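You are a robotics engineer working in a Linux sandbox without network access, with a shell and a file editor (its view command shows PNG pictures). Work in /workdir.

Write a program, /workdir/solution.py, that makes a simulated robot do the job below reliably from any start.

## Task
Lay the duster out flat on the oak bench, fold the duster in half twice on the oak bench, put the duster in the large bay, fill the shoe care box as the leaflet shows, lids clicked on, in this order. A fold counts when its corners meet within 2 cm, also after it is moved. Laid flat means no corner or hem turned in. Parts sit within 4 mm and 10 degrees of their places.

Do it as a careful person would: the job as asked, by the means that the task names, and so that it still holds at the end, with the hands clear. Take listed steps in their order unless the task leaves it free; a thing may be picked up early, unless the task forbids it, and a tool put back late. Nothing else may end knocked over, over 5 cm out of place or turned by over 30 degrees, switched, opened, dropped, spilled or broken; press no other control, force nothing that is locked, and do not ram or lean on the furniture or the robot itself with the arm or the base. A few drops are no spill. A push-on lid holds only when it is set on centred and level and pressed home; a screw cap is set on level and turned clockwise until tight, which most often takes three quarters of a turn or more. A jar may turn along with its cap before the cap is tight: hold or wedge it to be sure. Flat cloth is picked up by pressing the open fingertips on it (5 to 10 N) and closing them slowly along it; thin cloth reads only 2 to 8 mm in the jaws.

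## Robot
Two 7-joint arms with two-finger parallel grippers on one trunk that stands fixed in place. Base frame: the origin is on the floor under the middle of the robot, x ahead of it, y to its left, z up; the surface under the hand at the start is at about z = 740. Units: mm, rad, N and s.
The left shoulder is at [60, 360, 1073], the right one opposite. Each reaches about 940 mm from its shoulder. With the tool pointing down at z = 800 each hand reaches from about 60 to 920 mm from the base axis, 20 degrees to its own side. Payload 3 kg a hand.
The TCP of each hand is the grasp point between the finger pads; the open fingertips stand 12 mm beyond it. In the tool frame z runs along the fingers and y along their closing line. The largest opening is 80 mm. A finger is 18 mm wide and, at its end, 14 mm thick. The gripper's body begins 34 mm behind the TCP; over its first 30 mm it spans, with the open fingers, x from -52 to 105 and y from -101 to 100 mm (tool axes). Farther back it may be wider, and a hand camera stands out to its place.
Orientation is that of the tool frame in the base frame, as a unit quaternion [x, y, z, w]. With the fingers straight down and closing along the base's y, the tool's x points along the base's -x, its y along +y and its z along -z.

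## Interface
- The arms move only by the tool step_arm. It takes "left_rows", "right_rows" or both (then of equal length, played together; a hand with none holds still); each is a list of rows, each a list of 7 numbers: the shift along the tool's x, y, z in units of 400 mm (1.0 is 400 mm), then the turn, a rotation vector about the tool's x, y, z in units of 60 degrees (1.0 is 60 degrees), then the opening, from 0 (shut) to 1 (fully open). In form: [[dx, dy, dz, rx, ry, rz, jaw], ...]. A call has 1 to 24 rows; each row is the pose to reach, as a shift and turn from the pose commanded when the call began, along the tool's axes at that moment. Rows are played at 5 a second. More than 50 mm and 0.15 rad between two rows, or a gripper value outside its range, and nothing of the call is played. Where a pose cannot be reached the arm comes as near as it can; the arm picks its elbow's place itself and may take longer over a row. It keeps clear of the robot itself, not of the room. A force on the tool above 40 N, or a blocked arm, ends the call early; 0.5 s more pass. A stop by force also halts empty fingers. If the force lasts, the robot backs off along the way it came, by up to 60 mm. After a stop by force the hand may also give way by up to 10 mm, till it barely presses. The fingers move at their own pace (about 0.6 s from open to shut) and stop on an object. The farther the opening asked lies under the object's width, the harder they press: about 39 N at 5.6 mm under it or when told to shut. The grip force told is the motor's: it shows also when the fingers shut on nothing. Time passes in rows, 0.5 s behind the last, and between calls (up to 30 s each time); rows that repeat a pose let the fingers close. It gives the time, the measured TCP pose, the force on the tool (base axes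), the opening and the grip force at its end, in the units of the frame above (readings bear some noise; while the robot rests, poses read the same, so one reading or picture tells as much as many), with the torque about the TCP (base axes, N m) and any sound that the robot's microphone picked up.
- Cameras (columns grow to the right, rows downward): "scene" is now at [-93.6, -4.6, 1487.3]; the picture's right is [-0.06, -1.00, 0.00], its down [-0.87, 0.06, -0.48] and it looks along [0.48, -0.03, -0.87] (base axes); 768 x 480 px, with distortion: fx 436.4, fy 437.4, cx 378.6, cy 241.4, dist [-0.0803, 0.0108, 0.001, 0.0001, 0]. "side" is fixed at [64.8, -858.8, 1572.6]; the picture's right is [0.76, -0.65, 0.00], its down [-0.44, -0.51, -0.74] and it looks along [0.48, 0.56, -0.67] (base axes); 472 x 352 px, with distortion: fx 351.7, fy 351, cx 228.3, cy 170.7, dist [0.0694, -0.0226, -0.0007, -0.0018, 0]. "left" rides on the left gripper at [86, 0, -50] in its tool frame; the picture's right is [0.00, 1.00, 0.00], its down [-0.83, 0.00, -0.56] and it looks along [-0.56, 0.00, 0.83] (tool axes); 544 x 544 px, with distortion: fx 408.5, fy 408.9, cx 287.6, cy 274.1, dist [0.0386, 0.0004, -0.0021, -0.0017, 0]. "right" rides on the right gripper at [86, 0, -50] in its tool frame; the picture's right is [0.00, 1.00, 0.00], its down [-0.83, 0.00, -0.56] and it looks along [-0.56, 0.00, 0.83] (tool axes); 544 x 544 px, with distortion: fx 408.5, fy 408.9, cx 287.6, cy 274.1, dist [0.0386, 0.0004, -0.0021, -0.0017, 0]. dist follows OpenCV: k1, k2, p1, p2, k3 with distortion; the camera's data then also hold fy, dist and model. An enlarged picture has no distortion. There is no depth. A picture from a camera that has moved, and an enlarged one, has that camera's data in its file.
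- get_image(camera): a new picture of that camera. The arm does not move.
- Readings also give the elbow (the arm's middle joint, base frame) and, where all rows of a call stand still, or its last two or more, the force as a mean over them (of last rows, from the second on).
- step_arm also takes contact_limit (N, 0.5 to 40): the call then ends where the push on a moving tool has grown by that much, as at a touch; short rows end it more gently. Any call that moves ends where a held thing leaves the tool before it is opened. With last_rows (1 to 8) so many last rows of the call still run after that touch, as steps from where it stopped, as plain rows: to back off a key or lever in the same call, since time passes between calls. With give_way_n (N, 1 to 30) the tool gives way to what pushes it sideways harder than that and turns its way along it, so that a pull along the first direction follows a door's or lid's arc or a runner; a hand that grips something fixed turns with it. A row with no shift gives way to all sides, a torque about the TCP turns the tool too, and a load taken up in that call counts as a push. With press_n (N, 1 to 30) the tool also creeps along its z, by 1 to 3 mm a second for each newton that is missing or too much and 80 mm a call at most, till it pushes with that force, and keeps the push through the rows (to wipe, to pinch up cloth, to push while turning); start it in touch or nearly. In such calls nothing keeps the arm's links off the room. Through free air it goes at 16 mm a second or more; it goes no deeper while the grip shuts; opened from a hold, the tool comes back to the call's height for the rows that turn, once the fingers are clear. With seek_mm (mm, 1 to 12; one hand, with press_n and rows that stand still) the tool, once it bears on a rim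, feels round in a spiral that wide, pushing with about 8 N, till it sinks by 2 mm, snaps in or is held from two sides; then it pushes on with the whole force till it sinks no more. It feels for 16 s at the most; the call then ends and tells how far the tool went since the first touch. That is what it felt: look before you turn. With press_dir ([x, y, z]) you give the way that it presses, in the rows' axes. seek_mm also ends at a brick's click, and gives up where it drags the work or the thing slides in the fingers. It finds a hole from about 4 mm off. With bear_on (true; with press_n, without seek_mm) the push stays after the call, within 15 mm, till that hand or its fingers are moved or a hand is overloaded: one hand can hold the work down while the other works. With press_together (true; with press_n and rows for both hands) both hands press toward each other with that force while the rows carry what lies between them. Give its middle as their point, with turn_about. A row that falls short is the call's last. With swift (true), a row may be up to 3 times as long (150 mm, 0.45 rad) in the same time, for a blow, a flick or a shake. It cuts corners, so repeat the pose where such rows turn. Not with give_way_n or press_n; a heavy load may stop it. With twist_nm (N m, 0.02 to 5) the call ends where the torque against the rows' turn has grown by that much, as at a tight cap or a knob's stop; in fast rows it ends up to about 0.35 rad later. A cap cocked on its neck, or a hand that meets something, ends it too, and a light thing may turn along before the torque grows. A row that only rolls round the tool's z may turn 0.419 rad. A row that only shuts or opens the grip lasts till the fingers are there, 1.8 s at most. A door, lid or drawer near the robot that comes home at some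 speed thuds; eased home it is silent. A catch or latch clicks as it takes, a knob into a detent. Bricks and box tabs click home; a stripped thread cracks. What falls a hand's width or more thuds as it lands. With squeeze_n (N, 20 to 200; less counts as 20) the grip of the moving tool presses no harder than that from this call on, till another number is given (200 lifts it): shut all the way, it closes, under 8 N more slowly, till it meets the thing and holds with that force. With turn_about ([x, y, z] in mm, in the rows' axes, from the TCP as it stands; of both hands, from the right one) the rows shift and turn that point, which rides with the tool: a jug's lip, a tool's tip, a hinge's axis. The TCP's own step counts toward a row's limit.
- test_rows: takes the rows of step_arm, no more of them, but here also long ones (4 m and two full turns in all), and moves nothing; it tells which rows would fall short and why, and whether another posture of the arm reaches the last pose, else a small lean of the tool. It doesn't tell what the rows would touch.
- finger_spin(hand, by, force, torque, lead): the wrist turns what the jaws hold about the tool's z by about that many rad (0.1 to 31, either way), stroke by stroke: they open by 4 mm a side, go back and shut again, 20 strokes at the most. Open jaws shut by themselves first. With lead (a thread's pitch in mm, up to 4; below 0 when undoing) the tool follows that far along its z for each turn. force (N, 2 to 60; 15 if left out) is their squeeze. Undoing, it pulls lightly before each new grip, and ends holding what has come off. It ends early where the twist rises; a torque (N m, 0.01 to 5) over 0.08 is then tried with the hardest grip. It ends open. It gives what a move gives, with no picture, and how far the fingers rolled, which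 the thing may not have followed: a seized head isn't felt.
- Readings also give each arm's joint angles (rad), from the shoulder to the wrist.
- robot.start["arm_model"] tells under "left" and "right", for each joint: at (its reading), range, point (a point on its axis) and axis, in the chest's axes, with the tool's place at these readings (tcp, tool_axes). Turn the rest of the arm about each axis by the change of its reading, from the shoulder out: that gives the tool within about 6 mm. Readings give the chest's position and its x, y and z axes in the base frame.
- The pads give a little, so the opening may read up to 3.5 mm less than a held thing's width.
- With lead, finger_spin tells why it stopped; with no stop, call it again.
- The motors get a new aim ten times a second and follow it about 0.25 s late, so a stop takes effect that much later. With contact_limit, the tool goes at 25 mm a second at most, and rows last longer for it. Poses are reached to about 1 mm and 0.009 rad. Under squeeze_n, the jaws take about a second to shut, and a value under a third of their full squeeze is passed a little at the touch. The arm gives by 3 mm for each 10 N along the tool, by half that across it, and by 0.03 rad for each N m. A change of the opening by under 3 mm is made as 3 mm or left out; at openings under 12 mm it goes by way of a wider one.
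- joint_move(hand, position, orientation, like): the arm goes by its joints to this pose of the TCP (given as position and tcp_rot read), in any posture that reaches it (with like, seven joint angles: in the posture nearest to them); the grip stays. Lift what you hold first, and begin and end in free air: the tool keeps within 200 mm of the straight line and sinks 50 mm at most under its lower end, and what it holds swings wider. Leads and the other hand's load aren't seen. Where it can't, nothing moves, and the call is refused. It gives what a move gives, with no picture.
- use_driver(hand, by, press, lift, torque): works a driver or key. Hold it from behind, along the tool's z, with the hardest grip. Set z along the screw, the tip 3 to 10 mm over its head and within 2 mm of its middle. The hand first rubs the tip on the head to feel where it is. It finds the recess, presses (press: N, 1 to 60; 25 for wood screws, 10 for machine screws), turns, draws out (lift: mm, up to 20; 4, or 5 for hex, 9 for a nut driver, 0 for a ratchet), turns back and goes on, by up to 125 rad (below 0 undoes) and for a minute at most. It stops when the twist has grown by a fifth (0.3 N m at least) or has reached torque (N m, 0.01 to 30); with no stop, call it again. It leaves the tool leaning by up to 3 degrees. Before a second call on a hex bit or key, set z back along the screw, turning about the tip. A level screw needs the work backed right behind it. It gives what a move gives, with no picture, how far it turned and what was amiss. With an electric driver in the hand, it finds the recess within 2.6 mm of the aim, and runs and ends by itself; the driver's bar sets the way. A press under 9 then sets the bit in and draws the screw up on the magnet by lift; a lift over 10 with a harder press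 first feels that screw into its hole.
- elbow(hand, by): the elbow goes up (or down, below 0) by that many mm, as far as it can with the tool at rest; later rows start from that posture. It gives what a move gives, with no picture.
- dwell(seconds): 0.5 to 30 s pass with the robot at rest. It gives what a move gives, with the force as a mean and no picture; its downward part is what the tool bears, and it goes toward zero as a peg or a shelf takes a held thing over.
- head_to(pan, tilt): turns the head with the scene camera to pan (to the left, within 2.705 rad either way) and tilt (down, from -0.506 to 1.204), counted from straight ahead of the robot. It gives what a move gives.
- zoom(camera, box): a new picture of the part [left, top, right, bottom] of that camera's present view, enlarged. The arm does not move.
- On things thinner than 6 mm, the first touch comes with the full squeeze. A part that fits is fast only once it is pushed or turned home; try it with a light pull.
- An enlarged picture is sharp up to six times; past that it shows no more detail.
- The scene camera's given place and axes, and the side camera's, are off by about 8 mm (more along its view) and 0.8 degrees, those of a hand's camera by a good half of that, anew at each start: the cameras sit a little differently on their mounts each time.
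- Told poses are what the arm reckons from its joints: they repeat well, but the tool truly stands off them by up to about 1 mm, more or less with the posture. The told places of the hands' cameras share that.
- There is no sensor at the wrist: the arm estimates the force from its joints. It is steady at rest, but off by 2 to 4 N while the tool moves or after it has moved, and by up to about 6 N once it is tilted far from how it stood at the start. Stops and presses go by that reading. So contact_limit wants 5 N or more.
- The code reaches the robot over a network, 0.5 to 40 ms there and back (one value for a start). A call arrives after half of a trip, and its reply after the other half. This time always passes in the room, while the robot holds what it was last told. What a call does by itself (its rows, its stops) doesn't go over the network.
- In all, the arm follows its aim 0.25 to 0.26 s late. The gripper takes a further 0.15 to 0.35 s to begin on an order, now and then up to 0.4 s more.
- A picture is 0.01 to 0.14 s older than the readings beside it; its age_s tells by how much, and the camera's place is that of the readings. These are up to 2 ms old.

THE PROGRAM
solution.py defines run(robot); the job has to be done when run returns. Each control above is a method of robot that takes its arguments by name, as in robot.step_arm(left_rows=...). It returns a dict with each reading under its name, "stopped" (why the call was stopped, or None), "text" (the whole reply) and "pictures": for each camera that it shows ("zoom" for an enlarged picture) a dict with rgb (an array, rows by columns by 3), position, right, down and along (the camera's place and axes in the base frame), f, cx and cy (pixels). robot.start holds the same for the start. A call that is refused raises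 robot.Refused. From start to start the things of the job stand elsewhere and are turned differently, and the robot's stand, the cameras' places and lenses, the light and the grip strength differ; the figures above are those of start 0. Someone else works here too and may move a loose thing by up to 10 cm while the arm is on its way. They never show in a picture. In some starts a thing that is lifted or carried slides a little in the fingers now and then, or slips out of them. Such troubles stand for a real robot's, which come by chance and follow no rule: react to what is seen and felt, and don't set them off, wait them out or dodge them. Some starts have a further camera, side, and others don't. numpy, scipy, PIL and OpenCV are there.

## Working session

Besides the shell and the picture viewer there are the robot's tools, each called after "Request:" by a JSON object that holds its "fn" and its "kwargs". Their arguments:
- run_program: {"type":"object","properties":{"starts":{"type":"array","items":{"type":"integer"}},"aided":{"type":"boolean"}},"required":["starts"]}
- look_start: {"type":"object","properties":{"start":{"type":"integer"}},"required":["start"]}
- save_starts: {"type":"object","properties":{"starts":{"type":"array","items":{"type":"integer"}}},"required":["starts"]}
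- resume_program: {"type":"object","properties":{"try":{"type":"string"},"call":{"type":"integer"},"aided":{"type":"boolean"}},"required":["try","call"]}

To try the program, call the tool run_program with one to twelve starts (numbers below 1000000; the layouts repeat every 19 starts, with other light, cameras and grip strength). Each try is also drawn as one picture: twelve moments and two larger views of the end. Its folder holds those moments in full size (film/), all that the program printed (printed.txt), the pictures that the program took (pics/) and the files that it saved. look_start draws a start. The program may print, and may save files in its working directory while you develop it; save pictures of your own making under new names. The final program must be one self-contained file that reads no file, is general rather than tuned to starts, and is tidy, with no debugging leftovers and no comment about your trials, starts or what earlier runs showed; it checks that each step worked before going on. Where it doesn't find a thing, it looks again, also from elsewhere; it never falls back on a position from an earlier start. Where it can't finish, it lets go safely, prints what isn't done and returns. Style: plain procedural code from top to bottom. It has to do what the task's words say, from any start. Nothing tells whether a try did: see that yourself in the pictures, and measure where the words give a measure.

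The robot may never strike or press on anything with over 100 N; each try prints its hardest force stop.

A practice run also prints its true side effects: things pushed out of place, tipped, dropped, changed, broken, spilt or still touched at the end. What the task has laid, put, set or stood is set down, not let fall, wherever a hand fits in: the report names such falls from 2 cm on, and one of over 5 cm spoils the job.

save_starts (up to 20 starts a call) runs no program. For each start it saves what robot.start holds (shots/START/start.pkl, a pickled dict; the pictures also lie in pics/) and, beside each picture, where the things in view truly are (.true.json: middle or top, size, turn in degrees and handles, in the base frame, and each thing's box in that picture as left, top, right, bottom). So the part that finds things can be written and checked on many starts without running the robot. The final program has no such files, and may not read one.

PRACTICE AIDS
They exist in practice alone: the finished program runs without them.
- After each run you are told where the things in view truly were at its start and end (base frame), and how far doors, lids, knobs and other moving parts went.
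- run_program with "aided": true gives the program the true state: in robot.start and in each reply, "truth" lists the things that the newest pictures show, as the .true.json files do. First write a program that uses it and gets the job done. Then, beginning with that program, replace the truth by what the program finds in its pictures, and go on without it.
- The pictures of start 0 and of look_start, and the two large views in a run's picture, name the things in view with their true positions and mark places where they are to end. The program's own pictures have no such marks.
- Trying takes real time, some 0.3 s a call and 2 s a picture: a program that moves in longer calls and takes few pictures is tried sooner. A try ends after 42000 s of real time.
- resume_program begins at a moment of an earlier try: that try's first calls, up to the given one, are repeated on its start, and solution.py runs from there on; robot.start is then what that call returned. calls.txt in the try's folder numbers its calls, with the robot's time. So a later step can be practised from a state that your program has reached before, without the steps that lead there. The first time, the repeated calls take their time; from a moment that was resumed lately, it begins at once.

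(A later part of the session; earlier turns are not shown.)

Request:
{"fn": "run_program", "kwargs": {"starts": [418,419,420,421,422,423,424,425,427,429,430,433], "aided": true}}

```text
start 418: the program ran to its end; ended at 209 s after 148 calls; force stops 0; side effects: none; picture: runs/065_start418/film.png
truly, at the start (base frame, mm): duster middle [439.0, -38.0, 758.0], its own corners [[504.0, -127.0, 757.0], [449.0, -74.0, 741.0], [364.0, -21.0, 741.0], [402.0, -136.0, 746.0]], 27% lying open; oak bench top [645.0, -62.0, 740.0], turned -90.0 degrees; large bay top [488.0, -406.0, 748.0], turned -96.0 degrees; shoe care box middle [550.0, -412.0, 758.0], turned -96.0 degrees; polish tin middle [471.0, 247.0, 755.0], turned -94.0 degrees; polish tin middle [482.0, 397.0, 755.0], turned -94.0 degrees; polish tin middle [476.0, 322.0, 755.0], turned -94.0 degrees; polish dauber middle [692.0, 326.0, 790.0], turned -94.0 degrees; polish dauber middle [697.0, 386.0, 790.0], turned -94.0 degrees; shining brush middle [631.0, 270.0, 763.0], turned -94.0 degrees; polish lid middle [561.0, 316.0, 750.0], turned -94.0 degrees; polish lid middle [555.0, 241.0, 750.0], turned -94.0 degrees; polish lid middle [567.0, 390.0, 750.0], turned -94.0 degrees; polish tray middle [576.0, 315.0, 756.0], turned -94.0 degrees; shoe care leaflet middle [775.0, -62.0, 873.0], turned -90.0 degrees
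truly, at the end (base frame, mm): duster middle [487.0, -401.0, 753.0], its own corners [[438.0, -315.0, 749.0], [450.0, -325.0, 749.0], [420.0, -332.0, 752.0], [432.0, -313.0, 749.0]], 27% lying open; oak bench top [645.0, -62.0, 740.0], turned -90.0 degrees; large bay top [488.0, -406.0, 748.0], turned -96.0 degrees; shoe care box middle [550.0, -412.0, 758.0], turned -96.0 degrees; polish tin middle [471.0, 247.0, 755.0], turned -94.0 degrees; polish tin middle [482.0, 397.0, 755.0], turned -94.0 degrees; polish tin middle [476.0, 322.0, 755.0], turned -94.0 degrees; polish dauber middle [692.0, 326.0, 790.0], turned -94.0 degrees; polish dauber middle [697.0, 386.0, 790.0], turned -94.0 degrees; shining brush middle [631.0, 270.0, 763.0], turned -94.0 degrees; polish lid middle [561.0, 316.0, 750.0], turned -94.0 degrees; polish lid middle [555.0, 241.0, 750.0], turned -94.0 degrees; polish lid middle [567.0, 390.0, 750.0], turned -94.0 degrees; polish tray middle [576.0, 315.0, 756.0], turned -94.0 degrees; yellow t-shirt middle [742.0, 549.0, 772.0], its own corners (two of the hem, then the upper outer ends) [[821.0, 553.0, 741.0], [749.0, 545.0, 741.0], [693.0, 648.0, 741.0], [796.0, 472.0, 741.0]], the middle of its top edge [658.0, 572.0, 745.0], 20% lying open

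start 419: the program ran to its end; ended at 227 s after 155 calls; force stops 0; side effects: none; picture: runs/065_start419/film.png
truly, at the start (base frame, mm): duster middle [539.0, -138.0, 758.0], its own corners [[604.0, -227.0, 757.0], [549.0, -174.0, 741.0], [464.0, -121.0, 741.0], [502.0, -236.0, 746.0]], 27% lying open; oak bench top [745.0, -162.0, 740.0], turned -90.0 degrees; large bay top [546.0, -499.0, 748.0], turned -82.0 degrees; shoe care box middle [608.0, -490.0, 758.0], turned -82.0 degrees; polish tin middle [563.0, 116.0, 755.0], turned -91.0 degrees; polish tin middle [564.0, 266.0, 755.0], turned -91.0 degrees; polish tin middle [564.0, 191.0, 755.0], turned -91.0 degrees; polish dauber middle [779.0, 209.0, 790.0], turned -91.0 degrees; polish dauber middle [779.0, 269.0, 790.0], turned -91.0 degrees; shining brush middle [721.0, 149.0, 763.0], turned -91.0 degrees; polish lid middle [649.0, 190.0, 750.0], turned -91.0 degrees; polish lid middle [648.0, 115.0, 750.0], turned -91.0 degrees; polish lid middle [649.0, 265.0, 750.0], turned -91.0 degrees; polish tray middle [664.0, 190.0, 756.0], turned -91.0 degrees; shoe care leaflet middle [884.0, -172.0, 873.0], turned -92.0 degrees
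truly, at the end (base frame, mm): duster middle [550.0, -502.0, 753.0], its own corners [[484.0, -434.0, 751.0], [493.0, -433.0, 749.0], [470.0, -440.0, 751.0], [475.0, -433.0, 749.0]], 26% lying open; oak bench top [745.0, -162.0, 740.0], turned -90.0 degrees; large bay top [546.0, -499.0, 748.0], turned -82.0 degrees; shoe care box middle [608.0, -490.0, 758.0], turned -82.0 degrees; polish tin middle [563.0, 116.0, 755.0], turned -91.0 degrees; polish tin middle [564.0, 266.0, 755.0], turned -91.0 degrees; polish tin middle [564.0, 191.0, 755.0], turned -91.0 degrees; polish dauber middle [779.0, 209.0, 790.0], turned -91.0 degrees; polish dauber middle [779.0, 269.0, 790.0], turned -91.0 degrees; shining brush middle [721.0, 149.0, 763.0], turned -91.0 degrees; polish lid middle [649.0, 190.0, 750.0], turned -91.0 degrees; polish lid middle [648.0, 115.0, 750.0], turned -91.0 degrees; polish lid middle [649.0, 265.0, 750.0], turned -91.0 degrees; polish tray middle [664.0, 190.0, 756.0], turned -91.0 degrees

start 420: the program ran to its end; ended at 205 s after 141 calls; force stops 0; side effects: none; picture: runs/065_start420/film.png
truly, at the start (base frame, mm): duster middle [539.0, 62.0, 758.0], its own corners [[604.0, -27.0, 757.0], [549.0, 26.0, 741.0], [464.0, 79.0, 741.0], [502.0, -36.0, 746.0]], 27% lying open; oak bench top [745.0, 38.0, 740.0], turned -90.0 degrees; large bay top [617.0, -260.0, 748.0], turned -98.0 degrees; shoe care box middle [679.0, -268.0, 758.0], turned -98.0 degrees; polish tin middle [560.0, 293.0, 755.0], turned -90.0 degrees; polish tin middle [560.0, 443.0, 755.0], turned -90.0 degrees; polish tin middle [560.0, 368.0, 755.0], turned -90.0 degrees; polish dauber middle [775.0, 388.0, 790.0], turned -90.0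 degrees; polish dauber middle [775.0, 448.0, 790.0], turned -90.0 degrees; shining brush middle [718.0, 328.0, 763.0], turned -90.0 degrees; polish lid middle [645.0, 368.0, 750.0], turned -90.0 degrees; polish lid middle [645.0, 293.0, 750.0], turned -90.0 degrees; polish lid middle [645.0, 443.0, 750.0], turned -90.0 degrees; polish tray middle [660.0, 368.0, 756.0], turned -90.0 degrees; shoe care leaflet middle [875.0, 38.0, 873.0], turned -90.0 degrees
truly, at the end (base frame, mm): duster middle [620.0, -262.0, 752.0], its own corners [[562.0, -183.0, 750.0], [563.0, -187.0, 749.0], [560.0, -184.0, 754.0], [562.0, -182.0, 752.0]], 26% lying open; oak bench top [745.0, 38.0, 740.0], turned -90.0 degrees; large bay top [617.0, -260.0, 748.0], turned -98.0 degrees; shoe care box middle [679.0, -268.0, 758.0], turned -98.0 degrees; polish tin middle [560.0, 293.0, 755.0], turned -90.0 degrees; polish tin middle [560.0, 443.0, 755.0], turned -90.0 degrees; polish tin middle [560.0, 368.0, 755.0], turned -90.0 degrees; polish dauber middle [775.0, 388.0, 790.0], turned -90.0 degrees; polish dauber middle [775.0, 448.0, 790.0], turned -90.0 degrees; shining brush middle [718.0, 328.0, 763.0], turned -90.0 degrees; polish lid middle [645.0, 368.0, 750.0], turned -90.0 degrees; polish lid middle [645.0, 293.0, 750.0], turned -90.0 degrees; polish lid middle [645.0, 443.0, 750.0], turned -90.0 degrees; polish tray middle [660.0, 368.0, 756.0], turned -90.0 degrees

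start 421: the program ran to its end; ended at 211 s after 146 calls; force stops 0; side effects: none; picture: runs/065_start421/film.png
truly, at the start (base frame, mm): duster middle [539.0, -38.0, 758.0], its own corners [[604.0, -127.0, 757.0], [549.0, -74.0, 741.0], [464.0, -21.0, 741.0], [502.0, -136.0, 746.0]], 27% lying open; oak bench top [745.0, -62.0, 740.0], turned -90.0 degrees; large bay top [568.0, -354.0, 748.0], turned -105.0 degrees; shoe care box middle [629.0, -371.0, 758.0], turned -105.0 degrees; polish tin middle [574.0, 218.0, 755.0], turned -91.0 degrees; polish tin middle [576.0, 368.0, 755.0], turned -91.0 degrees; polish tin middle [575.0, 293.0, 755.0], turned -91.0 degrees; polish dauber middle [791.0, 310.0, 790.0], turned -91.0 degrees; polish dauber middle [791.0, 370.0, 790.0], turned -91.0 degrees; shining brush middle [733.0, 251.0, 763.0], turned -91.0 degrees; polish lid middle [660.0, 292.0, 750.0], turned -91.0 degrees; polish lid middle [659.0, 217.0, 750.0], turned -91.0 degrees; polish lid middle [661.0, 367.0, 750.0], turned -91.0 degrees; polish tray middle [675.0, 291.0, 756.0], turned -91.0 degrees; shoe care leaflet middle [875.0, -62.0, 873.0], turned -90.0 degrees
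truly, at the end (base frame, mm): duster middle [572.0, -349.0, 753.0], its own corners [[527.0, -266.0, 749.0], [532.0, -268.0, 749.0], [516.0, -271.0, 749.0], [528.0, -258.0, 751.0]], 27% lying open; oak bench top [745.0, -62.0, 740.0], turned -90.0 degrees; large bay top [568.0, -354.0, 748.0], turned -105.0 degrees; shoe care box middle [629.0, -371.0, 758.0], turned -105.0 degrees; polish tin middle [574.0, 218.0, 755.0], turned -91.0 degrees; polish tin middle [576.0, 368.0, 755.0], turned -91.0 degrees; polish tin middle [575.0, 293.0, 755.0], turned -91.0 degrees; polish dauber middle [791.0, 310.0, 790.0], turned -91.0 degrees; polish dauber middle [791.0, 370.0, 790.0], turned -91.0 degrees; shining brush middle [733.0, 251.0, 763.0], turned -91.0 degrees; polish lid middle [660.0, 292.0, 750.0], turned -91.0 degrees; polish lid middle [659.0, 217.0, 750.0], turned -91.0 degrees; polish lid middle [661.0, 367.0, 750.0], turned -91.0 degrees; polish tray middle [675.0, 291.0, 756.0], turned -91.0 degrees

start 422: the program ran to its end; ended at 211 s after 146 calls; force stops 0; side effects: none; picture: runs/065_start422/film.png
truly, at the start (base frame, mm): duster middle [489.0, 12.0, 758.0], its own corners [[554.0, -77.0, 757.0], [499.0, -24.0, 741.0], [414.0, 29.0, 741.0], [452.0, -86.0, 746.0]], 27% lying open; oak bench top [695.0, -12.0, 740.0], turned -90.0 degrees; large bay top [536.0, -343.0, 748.0], turned -97.0 degrees; shoe care box middle [598.0, -350.0, 758.0], turned -97.0 degrees; polish tin middle [510.0, 244.0, 755.0], turned -90.0 degrees; polish tin middle [510.0, 394.0, 755.0], turned -90.0 degrees; polish tin middle [510.0, 319.0, 755.0], turned -90.0 degrees; polish dauber middle [725.0, 338.0, 790.0], turned -90.0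 degrees; polish dauber middle [725.0, 398.0, 790.0], turned -90.0 degrees; shining brush middle [668.0, 278.0, 763.0], turned -90.0 degrees; polish lid middle [595.0, 318.0, 750.0], turned -90.0 degrees; polish lid middle [595.0, 243.0, 750.0], turned -90.0 degrees; polish lid middle [595.0, 393.0, 750.0], turned -90.0 degrees; polish tray middle [610.0, 318.0, 756.0], turned -90.0 degrees; shoe care leaflet middle [825.0, -12.0, 873.0], turned -90.0 degrees
truly, at the end (base frame, mm): duster middle [532.0, -345.0, 753.0], its own corners [[473.0, -269.0, 750.0], [482.0, -268.0, 749.0], [466.0, -274.0, 751.0], [468.0, -270.0, 749.0]], 26% lying open; oak bench top [695.0, -12.0, 740.0], turned -90.0 degrees; large bay top [536.0, -343.0, 748.0], turned -97.0 degrees; shoe care box middle [598.0, -350.0, 758.0], turned -97.0 degrees; polish tin middle [510.0, 244.0, 755.0], turned -90.0 degrees; polish tin middle [510.0, 394.0, 755.0], turned -90.0 degrees; polish tin middle [510.0, 319.0, 755.0], turned -90.0 degrees; polish dauber middle [725.0, 338.0, 790.0], turned -90.0 degrees; polish dauber middle [725.0, 398.0, 790.0], turned -90.0 degrees; shining brush middle [668.0, 278.0, 763.0], turned -90.0 degrees; polish lid middle [595.0, 318.0, 750.0], turned -90.0 degrees; polish lid middle [595.0, 243.0, 750.0], turned -90.0 degrees; polish lid middle [595.0, 393.0, 750.0], turned -90.0 degrees; polish tray middle [610.0, 318.0, 756.0], turned -90.0 degrees

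start 423: the program ran to its end; ended at 210 s after 143 calls; force stops 0; side effects: none; picture: runs/065_start423/film.png
truly, at the start (base frame, mm): duster middle [489.0, 62.0, 758.0], its own corners [[554.0, -27.0, 757.0], [499.0, 26.0, 741.0], [414.0, 79.0, 741.0], [452.0, -36.0, 746.0]], 27% lying open; oak bench top [695.0, 38.0, 740.0], turned -90.0 degrees; large bay top [540.0, -303.0, 748.0], turned -97.0 degrees; shoe care box middle [602.0, -311.0, 758.0], turned -97.0 degrees; polish tin middle [507.0, 316.0, 755.0], turned -95.0 degrees; polish tin middle [520.0, 466.0, 755.0], turned -95.0 degrees; polish tin middle [513.0, 391.0, 755.0], turned -95.0 degrees; polish dauber middle [729.0, 392.0, 790.0], turned -95.0 degrees; polish dauber middle [734.0, 452.0, 790.0], turned -95.0 degrees; shining brush middle [667.0, 338.0, 763.0], turned -95.0 degrees; polish lid middle [598.0, 384.0, 750.0], turned -95.0 degrees; polish lid middle [591.0, 309.0, 750.0], turned -95.0 degrees; polish lid middle [605.0, 458.0, 750.0], turned -95.0 degrees; polish tray middle [613.0, 382.0, 756.0], turned -95.0 degrees; shoe care leaflet middle [825.0, 38.0, 873.0], turned -90.0 degrees
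truly, at the end (base frame, mm): duster middle [539.0, -306.0, 752.0], its own corners [[476.0, -230.0, 751.0], [477.0, -232.0, 749.0], [477.0, -234.0, 753.0], [482.0, -229.0, 753.0]], 26% lying open; oak bench top [695.0, 38.0, 740.0], turned -90.0 degrees; large bay top [540.0, -303.0, 748.0], turned -97.0 degrees; shoe care box middle [602.0, -311.0, 758.0], turned -97.0 degrees; polish tin middle [507.0, 316.0, 755.0], turned -95.0 degrees; polish tin middle [520.0, 466.0, 755.0], turned -95.0 degrees; polish tin middle [513.0, 391.0, 755.0], turned -95.0 degrees; polish dauber middle [729.0, 392.0, 790.0], turned -95.0 degrees; polish dauber middle [734.0, 452.0, 790.0], turned -95.0 degrees; shining brush middle [667.0, 338.0, 763.0], turned -95.0 degrees; polish lid middle [598.0, 384.0, 750.0], turned -95.0 degrees; polish lid middle [591.0, 309.0, 750.0], turned -95.0 degrees; polish lid middle [605.0, 458.0, 750.0], turned -95.0 degrees; polish tray middle [613.0, 382.0, 756.0], turned -95.0 degrees

start 424: the program ran to its end; ended at 210 s after 147 calls; force stops 0; side effects: none; picture: runs/065_start424/film.png
truly, at the start (base frame, mm): duster middle [439.0, 12.0, 758.0], its own corners [[504.0, -77.0, 757.0], [449.0, -24.0, 741.0], [364.0, 29.0, 741.0], [402.0, -86.0, 746.0]], 27% lying open; oak bench top [645.0, -12.0, 740.0], turned -90.0 degrees; large bay top [481.0, -314.0, 748.0], turned -121.0 degrees; shoe care box middle [535.0, -346.0, 758.0], turned -121.0 degrees; polish tin middle [474.0, 269.0, 755.0], turned -90.0 degrees; polish tin middle [473.0, 419.0, 755.0], turned -90.0 degrees; polish tin middle [473.0, 344.0, 755.0], turned -90.0 degrees; polish dauber middle [688.0, 366.0, 790.0], turned -90.0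 degrees; polish dauber middle [688.0, 426.0, 790.0], turned -90.0 degrees; shining brush middle [632.0, 305.0, 763.0], turned -90.0 degrees; polish lid middle [558.0, 344.0, 750.0], turned -90.0 degrees; polish lid middle [559.0, 269.0, 750.0], turned -90.0 degrees; polish lid middle [558.0, 419.0, 750.0], turned -90.0 degrees; polish tray middle [573.0, 345.0, 756.0], turned -90.0 degrees; shoe care leaflet middle [775.0, -12.0, 873.0], turned -90.0 degrees; yellow t-shirt middle [742.0, 599.0, 772.0], its own corners (two of the hem, then the upper outer ends) [[821.0, 603.0, 741.0], [749.0, 595.0, 741.0], [693.0, 698.0, 741.0], [796.0, 522.0, 741.0]], the middle of its top edge [658.0, 622.0, 745.0], 20% lying open
truly, at the end (base frame, mm): duster middle [479.0, -317.0, 753.0], its own corners [[458.0, -221.0, 749.0], [470.0, -227.0, 749.0], [455.0, -221.0, 751.0], [456.0, -220.0, 749.0]], 26% lying open; oak bench top [645.0, -12.0, 740.0], turned -90.0 degrees; large bay top [481.0, -314.0, 748.0], turned -121.0 degrees; shoe care box middle [535.0, -346.0, 758.0], turned -121.0 degrees; polish tin middle [474.0, 269.0, 755.0], turned -90.0 degrees; polish tin middle [473.0, 419.0, 755.0], turned -90.0 degrees; polish tin middle [473.0, 344.0, 755.0], turned -90.0 degrees; polish dauber middle [688.0, 366.0, 790.0], turned -90.0 degrees; polish dauber middle [688.0, 426.0, 790.0], turned -90.0 degrees; shining brush middle [632.0, 305.0, 763.0], turned -90.0 degrees; polish lid middle [558.0, 344.0, 750.0], turned -90.0 degrees; polish lid middle [559.0, 269.0, 750.0], turned -90.0 degrees; polish lid middle [558.0, 419.0, 750.0], turned -90.0 degrees; polish tray middle [573.0, 345.0, 756.0], turned -90.0 degrees; yellow t-shirt middle [742.0, 599.0, 772.0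], its own corners (two of the hem, then the upper outer ends) [[821.0, 603.0, 741.0], [749.0, 595.0, 741.0], [693.0, 698.0, 741.0], [796.0, 522.0, 741.0]], the middle of its top edge [658.0, 622.0, 745.0], 20% lying open

start 425: the program ran to its end; ended at 224 s after 147 calls; force stops 1, the hardest at 40 N; side effects: none; picture: runs/065_start425/film.png
truly, at the start (base frame, mm): duster middle [439.0, -38.0, 758.0], its own corners [[504.0, -127.0, 757.0], [449.0, -74.0, 741.0], [364.0, -21.0, 741.0], [402.0, -136.0, 746.0]], 27% lying open; oak bench top [645.0, -62.0, 740.0], turned -90.0 degrees; large bay top [466.0, -317.0, 748.0], turned -117.0 degrees; shoe care box middle [522.0, -345.0, 758.0], turned -117.0 degrees; polish tin middle [493.0, 231.0, 755.0], turned -91.0 degrees; polish tin middle [494.0, 381.0, 755.0], turned -91.0 degrees; polish tin middle [493.0, 306.0, 755.0], turned -91.0 degrees; polish dauber middle [709.0, 324.0, 790.0], turned -91.0 degrees; polish dauber middle [709.0, 384.0, 790.0], turned -91.0 degrees; shining brush middle [651.0, 264.0, 763.0], turned -91.0 degrees; polish lid middle [578.0, 305.0, 750.0], turned -91.0 degrees; polish lid middle [578.0, 230.0, 750.0], turned -91.0 degrees; polish lid middle [579.0, 380.0, 750.0], turned -91.0 degrees; polish tray middle [593.0, 305.0, 756.0], turned -91.0 degrees; shoe care leaflet middle [781.0, -58.0, 873.0], turned -90.0 degrees
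truly, at the end (base frame, mm): duster middle [470.0, -314.0, 753.0], its own corners [[445.0, -214.0, 749.0], [452.0, -229.0, 749.0], [433.0, -226.0, 755.0], [450.0, -215.0, 751.0]], 27% lying open; oak bench top [645.0, -62.0, 740.0], turned -90.0 degrees; large bay top [466.0, -317.0, 748.0], turned -117.0 degrees; shoe care box middle [522.0, -345.0, 758.0], turned -117.0 degrees; polish tin middle [493.0, 231.0, 755.0], turned -91.0 degrees; polish tin middle [494.0, 381.0, 755.0], turned -91.0 degrees; polish tin middle [493.0, 306.0, 755.0], turned -91.0 degrees; polish dauber middle [709.0, 324.0, 790.0], turned -91.0 degrees; polish dauber middle [709.0, 384.0, 790.0], turned -91.0 degrees; shining brush middle [651.0, 264.0, 763.0], turned -91.0 degrees; polish lid middle [578.0, 305.0, 750.0], turned -91.0 degrees; polish lid middle [578.0, 230.0, 750.0], turned -91.0 degrees; polish lid middle [579.0, 380.0, 750.0], turned -91.0 degrees; polish tray middle [593.0, 305.0, 756.0], turned -91.0 degrees; yellow t-shirt middle [742.0, 549.0, 772.0], its own corners (two of the hem, then the upper outer ends) [[821.0, 553.0, 741.0], [749.0, 545.0, 741.0], [693.0, 648.0, 741.0], [796.0, 472.0, 741.0]], the middle of its top edge [658.0, 572.0, 745.0], 20% lying open

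start 427: the program ran to its end; ended at 312 s after 209 calls; force stops 0; side effects: none; picture: runs/065_start427/film.png
truly, at the start (base frame, mm): duster middle [489.0, 62.0, 758.0], its own corners [[554.0, -27.0, 757.0], [499.0, 26.0, 741.0], [414.0, 79.0, 741.0], [452.0, -36.0, 746.0]], 27% lying open; oak bench top [695.0, 38.0, 740.0], turned -90.0 degrees; large bay top [555.0, -264.0, 748.0], turned -121.0 degrees; shoe care box middle [609.0, -296.0, 758.0], turned -121.0 degrees; polish tin middle [538.0, 334.0, 755.0], turned -93.0 degrees; polish tin middle [546.0, 484.0, 755.0], turned -93.0 degrees; polish tin middle [542.0, 409.0, 755.0], turned -93.0 degrees; polish dauber middle [758.0, 418.0, 790.0], turned -93.0 degrees; polish dauber middle [761.0, 478.0, 790.0], turned -93.0 degrees; shining brush middle [698.0, 361.0, 763.0], turned -93.0 degrees; polish lid middle [627.0, 405.0, 750.0], turned -93.0 degrees; polish lid middle [623.0, 330.0, 750.0], turned -93.0 degrees; polish lid middle [631.0, 480.0, 750.0], turned -93.0 degrees; shoe care leaflet middle [835.0, 43.0, 873.0], turned -90.0 degrees; polish tray middle [642.0, 404.0, 756.0], turned -93.0 degrees
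truly, at the end (base frame, mm): duster middle [557.0, -263.0, 752.0], its own corners [[536.0, -177.0, 770.0], [544.0, -166.0, 751.0], [538.0, -166.0, 750.0], [532.0, -169.0, 749.0]], 27% lying open; oak bench top [695.0, 38.0, 740.0], turned -90.0 degrees; large bay top [555.0, -264.0, 748.0], turned -121.0 degrees; shoe care box middle [609.0, -296.0, 758.0], turned -121.0 degrees; polish tin middle [538.0, 334.0, 755.0], turned -93.0 degrees; polish tin middle [546.0, 484.0, 755.0], turned -93.0 degrees; polish tin middle [542.0, 409.0, 755.0], turned -93.0 degrees; polish dauber middle [758.0, 418.0, 790.0], turned -93.0 degrees; polish dauber middle [761.0, 478.0, 790.0], turned -93.0 degrees; shining brush middle [698.0, 361.0, 763.0], turned -93.0 degrees; polish lid middle [627.0, 405.0, 750.0], turned -93.0 degrees; polish lid middle [623.0, 330.0, 750.0], turned -93.0 degrees; polish lid middle [631.0, 480.0, 750.0], turned -93.0 degrees; polish tray middle [642.0, 404.0, 756.0], turned -93.0 degrees

start 429: the program ran to its end; ended at 99 s after 65 calls; force stops 0; side effects: none; picture: runs/065_start429/film.png
truly, at the start (base frame, mm): duster middle [439.0, -88.0, 758.0], its own corners [[504.0, -177.0, 757.0], [449.0, -124.0, 741.0], [364.0, -71.0, 741.0], [402.0, -186.0, 746.0]], 27% lying open; oak bench top [645.0, -112.0, 740.0], turned -90.0 degrees; large bay top [478.0, -354.0, 748.0], turned -117.0 degrees; shoe care box middle [534.0, -382.0, 758.0], turned -117.0 degrees; polish tin middle [478.0, 170.0, 755.0], turned -87.0 degrees; polish tin middle [470.0, 319.0, 755.0], turned -87.0 degrees; polish tin middle [474.0, 245.0, 755.0], turned -87.0 degrees; polish dauber middle [688.0, 276.0, 790.0], turned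 -87.0 degrees; polish dauber middle [685.0, 336.0, 790.0], turned -87.0 degrees; shining brush middle [634.0, 213.0, 763.0], turned -87.0 degrees; polish lid middle [559.0, 249.0, 750.0], turned -87.0 degrees; polish lid middle [563.0, 174.0, 750.0], turned -87.0 degrees; polish lid middle [555.0, 324.0, 750.0], turned -87.0 degrees; polish tray middle [574.0, 250.0, 756.0], turned -87.0 degrees; shoe care leaflet middle [775.0, -112.0, 873.0], turned -90.0 degrees; yellow t-shirt middle [742.0, 499.0, 772.0], its own corners (two of the hem, then the upper outer ends) [[821.0, 503.0, 741.0], [749.0, 495.0, 741.0], [693.0, 598.0, 741.0], [797.0, 422.0, 741.0]], the middle of its top edge [658.0, 522.0, 745.0], 20% lying open
truly, at the end (base frame, mm): duster middle [431.0, -58.0, 741.0], its own corners [[572.0, 93.0, 743.0], [281.0, 79.0, 741.0], [291.0, -215.0, 748.0], [575.0, -195.0, 741.0]], 99% lying open; oak bench top [645.0, -112.0, 740.0], turned -90.0 degrees; large bay top [478.0, -354.0, 748.0], turned -117.0 degrees; shoe care box middle [534.0, -382.0, 758.0], turned -117.0 degrees; polish tin middle [478.0, 170.0, 755.0], turned -87.0 degrees; polish tin middle [470.0, 319.0, 755.0], turned -87.0 degrees; polish tin middle [474.0, 245.0, 755.0], turned -87.0 degrees; polish dauber middle [688.0, 276.0, 790.0], turned -87.0 degrees; polish dauber middle [685.0, 336.0, 790.0], turned -87.0 degrees; shining brush middle [634.0, 213.0, 763.0], turned -87.0 degrees; polish lid middle [559.0, 249.0, 750.0], turned -87.0 degrees; polish lid middle [563.0, 174.0, 750.0], turned -87.0 degrees; polish lid middle [555.0, 324.0, 750.0], turned -87.0 degrees; polish tray middle [574.0, 250.0, 756.0], turned -87.0 degrees

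start 430: the program ran to its end; ended at 246 s after 162 calls; force stops 0; side effects: none; picture: runs/065_start430/film.png
truly, at the start (base frame, mm): duster middle [439.0, -138.0, 758.0], its own corners [[504.0, -227.0, 757.0], [449.0, -174.0, 741.0], [364.0, -121.0, 741.0], [402.0, -236.0, 746.0]], 27% lying open; oak bench top [645.0, -162.0, 740.0], turned -90.0 degrees; large bay top [458.0, -450.0, 748.0], turned -115.0 degrees; shoe care box middle [515.0, -475.0, 758.0], turned -115.0 degrees; polish tin middle [458.0, 122.0, 755.0], turned -94.0 degrees; polish tin middle [469.0, 272.0, 755.0], turned -94.0 degrees; polish tin middle [464.0, 197.0, 755.0], turned -94.0 degrees; polish dauber middle [680.0, 201.0, 790.0], turned -94.0 degrees; polish dauber middle [684.0, 261.0, 790.0], turned -94.0 degrees; shining brush middle [618.0, 145.0, 763.0], turned -94.0 degrees; polish lid middle [549.0, 190.0, 750.0], turned -94.0 degrees; polish lid middle [543.0, 116.0, 750.0], turned -94.0 degrees; polish lid middle [554.0, 265.0, 750.0], turned -94.0 degrees; polish tray middle [563.0, 189.0, 756.0], turned -94.0 degrees; shoe care leaflet middle [788.0, -174.0, 873.0], turned -92.0 degrees
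truly, at the end (base frame, mm): duster middle [459.0, -449.0, 752.0], its own corners [[435.0, -350.0, 749.0], [424.0, -362.0, 749.0], [420.0, -364.0, 753.0], [442.0, -352.0, 752.0]], 27% lying open; oak bench top [645.0, -162.0, 740.0], turned -90.0 degrees; large bay top [458.0, -450.0, 748.0], turned -115.0 degrees; shoe care box middle [515.0, -475.0, 758.0], turned -115.0 degrees; polish tin middle [458.0, 122.0, 755.0], turned -94.0 degrees; polish tin middle [469.0, 272.0, 755.0], turned -94.0 degrees; polish tin middle [464.0, 197.0, 755.0], turned -94.0 degrees; polish dauber middle [680.0, 201.0, 790.0], turned -94.0 degrees; polish dauber middle [684.0, 261.0, 790.0], turned -94.0 degrees; shining brush middle [618.0, 145.0, 763.0], turned -94.0 degrees; polish lid middle [549.0, 190.0, 750.0], turned -94.0 degrees; polish lid middle [543.0, 116.0, 750.0], turned -94.0 degrees; polish lid middle [554.0, 265.0, 750.0], turned -94.0 degrees; yellow t-shirt middle [742.0, 449.0, 772.0], its own corners (two of the hem, then the upper outer ends) [[821.0, 453.0, 741.0], [749.0, 445.0, 741.0], [693.0, 548.0, 741.0], [797.0, 372.0, 741.0]], the middle of its top edge [658.0, 472.0, 745.0], 20% lying open; polish tray middle [563.0, 189.0, 756.0], turned -94.0 degrees

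start 433: the program ran to its end; ended at 115 s after 77 calls; force stops 0; side effects: none; picture: runs/065_start433/film.png
truly, at the start (base frame, mm): duster middle [589.0, 12.0, 758.0], its own corners [[654.0, -77.0, 757.0], [599.0, -23.0, 741.0], [514.0, 29.0, 741.0], [552.0, -86.0, 746.0]], 27% lying open; oak bench top [795.0, -12.0, 740.0], turned -90.0 degrees; large bay top [605.0, -251.0, 748.0], turned -112.0 degrees; shoe care box middle [664.0, -274.0, 758.0], turned -112.0 degrees; polish tin middle [608.0, 295.0, 755.0], turned -98.0 degrees; polish tin middle [629.0, 443.0, 755.0], turned -98.0 degrees; polish tin middle [619.0, 369.0, 755.0], turned -98.0 degrees; polish dauber middle [835.0, 359.0, 790.0], turned -98.0 degrees; polish dauber middle [843.0, 418.0, 790.0], turned -98.0 degrees; shining brush middle [770.0, 307.0, 763.0], turned -98.0 degrees; polish lid middle [703.0, 357.0, 750.0], turned -98.0 degrees; polish lid middle [692.0, 283.0, 750.0], turned -98.0 degrees; polish lid middle [713.0, 431.0, 750.0], turned -98.0 degrees; polish tray middle [718.0, 355.0, 756.0], turned -98.0 degrees
truly, at the end (base frame, mm): duster middle [611.0, 4.0, 744.0], its own corners [[678.0, 149.0, 741.0], [660.0, 148.0, 756.0], [668.0, -142.0, 747.0], [680.0, -139.0, 741.0]], 48% lying open; oak bench top [795.0, -12.0, 740.0], turned -90.0 degrees; large bay top [605.0, -251.0, 748.0], turned -112.0 degrees; shoe care box middle [664.0, -274.0, 758.0], turned -112.0 degrees; polish tin middle [608.0, 295.0, 755.0], turned -98.0 degrees; polish tin middle [629.0, 443.0, 755.0], turned -98.0 degrees; polish tin middle [619.0, 369.0, 755.0], turned -98.0 degrees; polish dauber middle [835.0, 359.0, 790.0], turned -98.0 degrees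; polish dauber middle [843.0, 418.0, 790.0], turned -98.0 degrees; shining brush middle [770.0, 307.0, 763.0], turned -98.0 degrees; polish lid middle [703.0, 357.0, 750.0], turned -98.0 degrees; polish lid middle [692.0, 283.0, 750.0], turned -98.0 degrees; polish lid middle [713.0, 431.0, 750.0], turned -98.0 degrees; polish tray middle [718.0, 355.0, 756.0], turned -98.0 degrees; shoe care leaflet middle [936.0, -15.0, 873.0], turned -90.0 degrees
```

```bash
cd /workdir; for d in runs/065_start*; do echo "== ${d: -3}"; grep -E " F |FOLD1|SPREAD|PRINT|trouble|TEXT|pin |hang" $d/log.txt | sed 's/^[0-9]*|[0-9]* //' | cut -c1-150 | awk '/^F /{printf "%s%s %s %s; ", substr($2,1,1), substr($3,1,1), $5, $7; next} /^pin /{printf "%s ", $3; next} {print}' ; done
```

```text
== 418
al [0,8,9] [48,14,1]; ar [0,-11,24] [21,-18,1]; ol [0,8,8] [47,17,1]; or [16,-7,18] [19,-16,1]; 755.8 wl [39,9,19] [53,12,1]; 755.2 wr [19,-10,4] [20,-17,1]; FOLD1 L[-11,-3,16] R[-2,7,5][741,741] [[150,295,144,295],6,-7]
FOLD1 L[-4,11,16] R[6,2,5][741,741] [[298,146,302,151],6,0]
hang [T[-7,15,51],3[5,-9,43],2[33,-13,49],B[40,-22,68]]
SPREAD 31/31[[-8,15,0],[-9,-16,1],[4,-10,0]] z741 [[164,163,162,138],17,180]
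SPREAD 31/31[[-9,15,0],[-7,-16,0],[4,-9,0]] z741 [[151,154,160,156],12,90]
bay SPREAD 31/31[[-9,13,0],[-19,-16,3],[1,-6,0]] z749 [-81.5,-108.9] [105.7,107.8]
bay SPREAD 31/31[[-9,13,0],[-19,-16,3],[1,-6,0]] z749 [-81.3,-108.7] [104.8,108.1]
bay SPREAD 31/31[[-9,13,0],[-19,-16,3],[1,-6,0]] z749 [-89.5,-103.9] [79.7,92.7]
== 419
al [-1,12,8] [40,7,1]; ar [0,-12,19] [37,-16,1]; ol [16,13,19] [40,7,1]; or [37,-9,3] [37,-16,1]; 755.6 wl [31,13,3] [40,7,1]; 755.9 wr [44,-12,2] [38,-16,1];   TEXT left hand out of reach, approached as far as the arm can: row 1 (row 1: the arm would meet the other arm; short by 13.0 mm and 0.0 rad)
FOLD1 L[-14,6,12] R[4,4,0][741,741] [[147,295,146,295],8,0]
FOLD1 L[5,14,12] R[4,-4,0][741,741] [[296,144,302,149],9,0]
FOLD1 L[5,14,13] R[4,-4,0][741,741] [[293,146,304,148],8,-1]
hang [T[-35,6,49],3[-24,-9,42],2[-9,-7,37],B[8,-21,52]]
SPREAD 32/32[[-7,14,0],[-3,-18,0],[7,-11,0]] z741 [[166,145,168,147],11,184]
SPREAD 33/33[[-6,14,0],[-2,-19,0],[7,-10,0]] z741 [[156,159,162,150],8,99]
bay SPREAD 24/24[[0,9,-2],[-4,-15,0],[2,-9,-2]] z751 [-74.6,-105.9] [94.4,78.9]
== 420
al [0,10,9] [39,6,1]; ar [0,-12,24] [30,-16,1]; ol [0,10,8] [40,6,1]; or [19,-10,29] [31,-14,1]; 755.4 wl [33,9,5] [40,7,1]; 755.7 wr [30,-16,3] [32,-14,1]; FOLD1 L[-12,2,12] R[-1,0,2][741,741] [[148,296,148,298],7,-5]
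FOLD1 L[2,13,12] R[0,2,2][741,741] [[296,147,305,150],8,0]
hang [T[-5,-12,45],3[12,-23,37],2[16,-17,36],B[22,-25,49]]
SPREAD 14/14[[-11,-1,0],[-2,-2,5],[3,2,1]] z741 [[157,148,163,149],5,182]
SPREAD 13/13[[-10,-1,0],[-2,-2,5],[2,2,1]] z741 [[147,151,154,147],8,82]
bay SPREAD 7/5[[-4,2,-1],[-1,-2,4],[1,0,2]] z750 [-77.3,-81.0] [78.1,83.5]
== 421
al [0,11,10] [41,5,1]; ar [0,-13,23] [30,-17,1]; ol [18,10,17] [41,5,1]; or [32,-13,2] [31,-17,1]; 755.5 wl [30,11,5] [41,5,1]; 754.6 wr [35,-12,2] [32,-17,1]; FOLD1 L[-15,6,12] R[3,4,0][741,741] [[146,299,148,295],8,-1]
FOLD1 L[6,16,12] R[4,-2,0][741,741] [[297,147,303,148],9,-1]
  TEXT stopped in row 2 (left hand): the held thing left the tool; the commanded pose is now the measured one
hang [T[-29,4,48],3[-20,-12,43],2[-8,-7,38],B[1,-17,52]]
SPREAD 14/14[[-2,6,0],[-1,-7,0],[10,1,2]] z741 [[159,152,163,145],10,179]
SPREAD 14/14[[-1,7,0],[-1,-7,0],[9,0,1]] z741 [[150,165,152,147],9,73]
bay SPREAD 18/18[[-1,5,0],[-8,-9,0],[8,-1,2]] z749 [-79.5,-103.3] [107.3,96.5]
bay SPREAD 18/18[[-1,5,0],[-8,-9,0],[8,-1,2]] z749 [-79.6,-103.5] [106.5,95.8]
bay SPREAD 18/18[[-1,5,0],[-8,-9,0],[8,-1,2]] z749 [-75.2,-73.1] [82.2,83.1]
== 422
al [0,11,10] [39,6,1]; ar [1,-11,26] [32,-13,1]; ol [0,12,8] [39,7,1]; or [19,-5,29] [33,-11,1]; 755.1 wl [32,12,4] [39,7,1]; 755.6 wr [31,-12,3] [34,-12,1]; FOLD1 L[-14,6,13] R[-4,0,3][741,741] [[147,296,147,295],4,-1]
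FOLD1 L[4,14,13] R[0,3,3][741,741] [[295,146,301,150],8,0]
hang [T[-6,9,45],3[10,-9,43],2[22,-7,47],B[30,-14,57]]
SPREAD 21/21[[-3,10,-1],[-5,-11,0],[1,-7,-1]] z742 [[157,156,157,145],10,179]
SPREAD 20/20[[-3,9,-1],[-5,-11,0],[0,-7,-1]] z742 [[145,162,153,154],12,84]
bay SPREAD 17/17[[2,9,-1],[-6,-6,1],[-2,-5,-1]] z750 [-80.6,-102.9] [106.3,96.0]
bay SPREAD 17/17[[2,9,-1],[-6,-6,1],[-2,-5,-1]] z750 [-80.7,-102.9] [106.5,95.4]
bay SPREAD 17/17[[2,9,-1],[-6,-6,1],[-2,-5,-1]] z750 [-80.2,-76.8] [73.6,95.6]
== 423
al [0,12,9] [37,7,1]; ar [1,-9,26] [29,-12,1]; ol [14,13,19] [37,8,1]; or [31,-8,3] [31,-9,1]; 755.7 wl [32,14,4] [38,8,1]; 755.7 wr [34,-9,2] [32,-10,1]; FOLD1 L[-12,6,13] R[2,1,1][741,741] [[147,294,148,297],7,-1]
FOLD1 L[4,11,13] R[1,-1,1][741,741] [[293,147,302,149],10,0]
hang [T[-22,-10,47],3[-10,-22,43],2[7,-11,39],B[11,-23,53]]
SPREAD 14/14[[-6,-1,-1],[-4,0,2],[5,7,2]] z742 [[156,146,159,150],4,183]
SPREAD 14/13[[-5,-1,-1],[-4,1,2],[5,7,2]] z742 [[148,156,152,145],8,82]
bay SPREAD 7/7[[-2,1,-2],[-4,1,2],[2,6,2]] z751 [-79.1,-82.9] [79.2,71.4]
== 424
al [1,11,9] [40,7,1]; ar [0,-13,20] [41,-10,1]; ol [1,11,7] [40,7,1]; or [17,-12,28] [41,-10,1]; 755.4 wl [32,13,5] [40,9,1]; 755.1 wr [37,-12,3] [42,-10,1]; FOLD1 L[-14,5,12] R[-6,-3,3][741,741] [[147,293,146,300],5,1]
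FOLD1 L[4,13,13] R[-2,5,3][741,741] [[296,147,302,150],7,0]
hang [T[-14,6,49],3[9,-12,45],2[24,-10,45],B[35,-10,55]]
SPREAD 20/20[[-5,12,-1],[2,-5,1],[3,-6,-1]] z742 [[161,153,156,140],9,178]
SPREAD 19/19[[-5,12,-1],[2,-5,1],[3,-5,-1]] z742 [[146,153,148,160],10,70]
bay SPREAD 16/16[[1,13,0],[-2,-3,2],[0,-2,0]] z749 [-80.6,-100.0] [104.8,84.2]
bay SPREAD 16/16[[1,13,0],[-2,-3,2],[0,-2,0]] z749 [-79.9,-99.4] [104.0,99.4]
bay SPREAD 16/16[[1,13,0],[-2,-3,2],[0,-2,0]] z749 [-74.9,-78.1] [75.8,73.3]
== 425
  TEXT stopped in row 4 (left hand): the force on the tool passed its limit at 40 N (the readings are from after the stop); the commanded pose is now 
al [0,11,9] [41,6,1]; ar [0,-11,23] [28,-19,1]; ol [18,11,16] [41,6,1]; or [27,-15,4] [29,-17,1]; 755.8 wl [29,10,4] [41,5,1]; 755.7 wr [29,-16,3] [28,-17,1]; FOLD1 L[-17,3,12] R[0,2,2][741,741] [[149,294,147,296],4,-3]
FOLD1 L[3,17,12] R[1,1,2][741,741] [[293,147,304,149],7,0]
hang [T[-4,5,47],3[17,-18,43],2[27,-5,47],B[37,-11,55]]
SPREAD 18/18[[-7,15,0],[2,-1,1],[5,4,1]] z741 [[163,150,154,146],6,176]
SPREAD 19/19[[-8,15,0],[2,-1,1],[5,3,1]] z741 [[148,160,147,158],7,65]
bay SPREAD 21/20[[-10,13,0],[-16,-5,6],[1,5,2]] z749 [-78.5,-101.6] [105.0,100.4]
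bay SPREAD 21/20[[-10,13,0],[-16,-5,6],[1,5,2]] z749 [-78.3,-101.1] [104.7,99.9]
bay SPREAD 21/20[[-10,13,0],[-16,-5,6],[1,5,2]] z749 [-72.8,-77.6] [79.1,84.3]
== 427
al [36,-275,1] [2,-280,8]; ar [50,276,5] [-3,276,9]; ol [34,-274,1] [10,-267,23]; or [53,276,5] [-2,276,8]; 755.5 wl [36,-273,1] [20,-269,19]; 755.2 wr [54,278,4] [46,274,18]; FOLD1 L[4,-5,-14] R[8,3,-14][755,758] [[156,289,145,297],8,-3]
FOLD1 L[-4,-5,-14] R[4,-8,-14][755,758] [[295,145,296,149],6,0]
hang [T[-1,-7,43],3[24,-14,58],2[-28,-5,54],B[-10,-17,44]]
SPREAD 24/14[[12,1,-21],[6,-4,-21],[1,-7,-22]] z763 [[151,146,163,146],6,181]
SPREAD 24/14[[10,3,-21],[5,-3,-22],[0,-6,-22]] z763 [[140,158,156,152],8,71]
bay SPREAD 23/14[[14,1,-19],[10,-4,-20],[5,-8,-21]] z770 [-79.1,-76.8] [105.6,101.4]
bay SPREAD 23/14[[14,1,-19],[10,-4,-20],[5,-8,-21]] z770 [-79.5,-76.5] [91.7,90.4]
== 429
  TEXT right hand out of reach, approached as far as the arm can: row 2 (row 2: joint 4 at its end (1 is at the shoulder); short by 9.0 mm and 0.0 rad
  TEXT right hand out of reach, approached as far as the arm can: row 1 (row 1: joint 4 at its end (1 is at the shoulder); short by 9.0 mm and 0.0 rad
PRINT Stopped the right hand does not get where it should
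== 430
al [0,9,8] [36,8,3]; ar [0,-9,24] [31,-9,1]; ol [0,9,7] [36,8,3]; or [20,-2,31] [33,-5,1];   TEXT right hand out of reach, approached as far as the arm can: row 6 (row 6: the arm would meet the other arm; short by 31.0 mm and 0.035 rad)
  TEXT right hand out of reach, approached as far as the arm can: row 1 (row 1: the arm would meet the other arm; short by 30.0 mm and 0.035 rad)
755.3 wl [32,10,5] [36,9,1]; 755.7 wr [32,-9,2] [34,-6,1]; FOLD1 L[-9,1,11] R[-2,-3,1][742,741] [[146,296,152,300],5,0]
FOLD1 L[0,8,11] R[-3,2,1][742,741] [[295,147,301,151],8,0]
FOLD1 L[1,8,11] R[-3,2,1][742,741] [[293,148,301,151],7,0]
hang [T[-8,-4,46],3[15,-9,32],2[26,3,39],B[35,-13,55]]
SPREAD 21/21[[-17,-5,0],[-13,-8,2],[1,6,2]] z741 [[154,155,169,142],11,171]
SPREAD 20/20[[-16,-5,0],[-13,-7,3],[1,6,2]] z741 [[141,161,163,155],10,67]
bay SPREAD 25/25[[-15,-5,0],[-19,-8,4],[1,7,3]] z749 [-79.0,-101.7] [106.8,98.2]
bay SPREAD 25/25[[-15,-5,0],[-19,-8,4],[1,7,3]] z749 [-78.8,-100.9] [106.1,97.7]
bay SPREAD 25/25[[-15,-5,0],[-19,-8,4],[1,7,3]] z749 [-75.1,-81.7] [77.5,83.0]
== 433
al [0,12,8] [39,10,1]; ar [0,-14,22] [27,-12,1]; ol [15,11,18] [39,10,1]; or [17,-14,7] [28,-12,1];   TEXT right hand out of reach, approached as far as the arm can: row 5 (row 5: the arm would meet the other arm; short by 4.0 mm and 0.0 rad)
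  TEXT right hand out of reach, approached as far as the arm can: row 1 (row 1: the arm would meet the other arm; short by 4.0 mm and 0.017 rad)
  TEXT right hand out of reach, approached as far as the arm can: row 1 (row 1: the arm would meet the other arm; short by 6.0 mm and 0.017 rad)
PRINT Stopped the right hand does not get where it should
```

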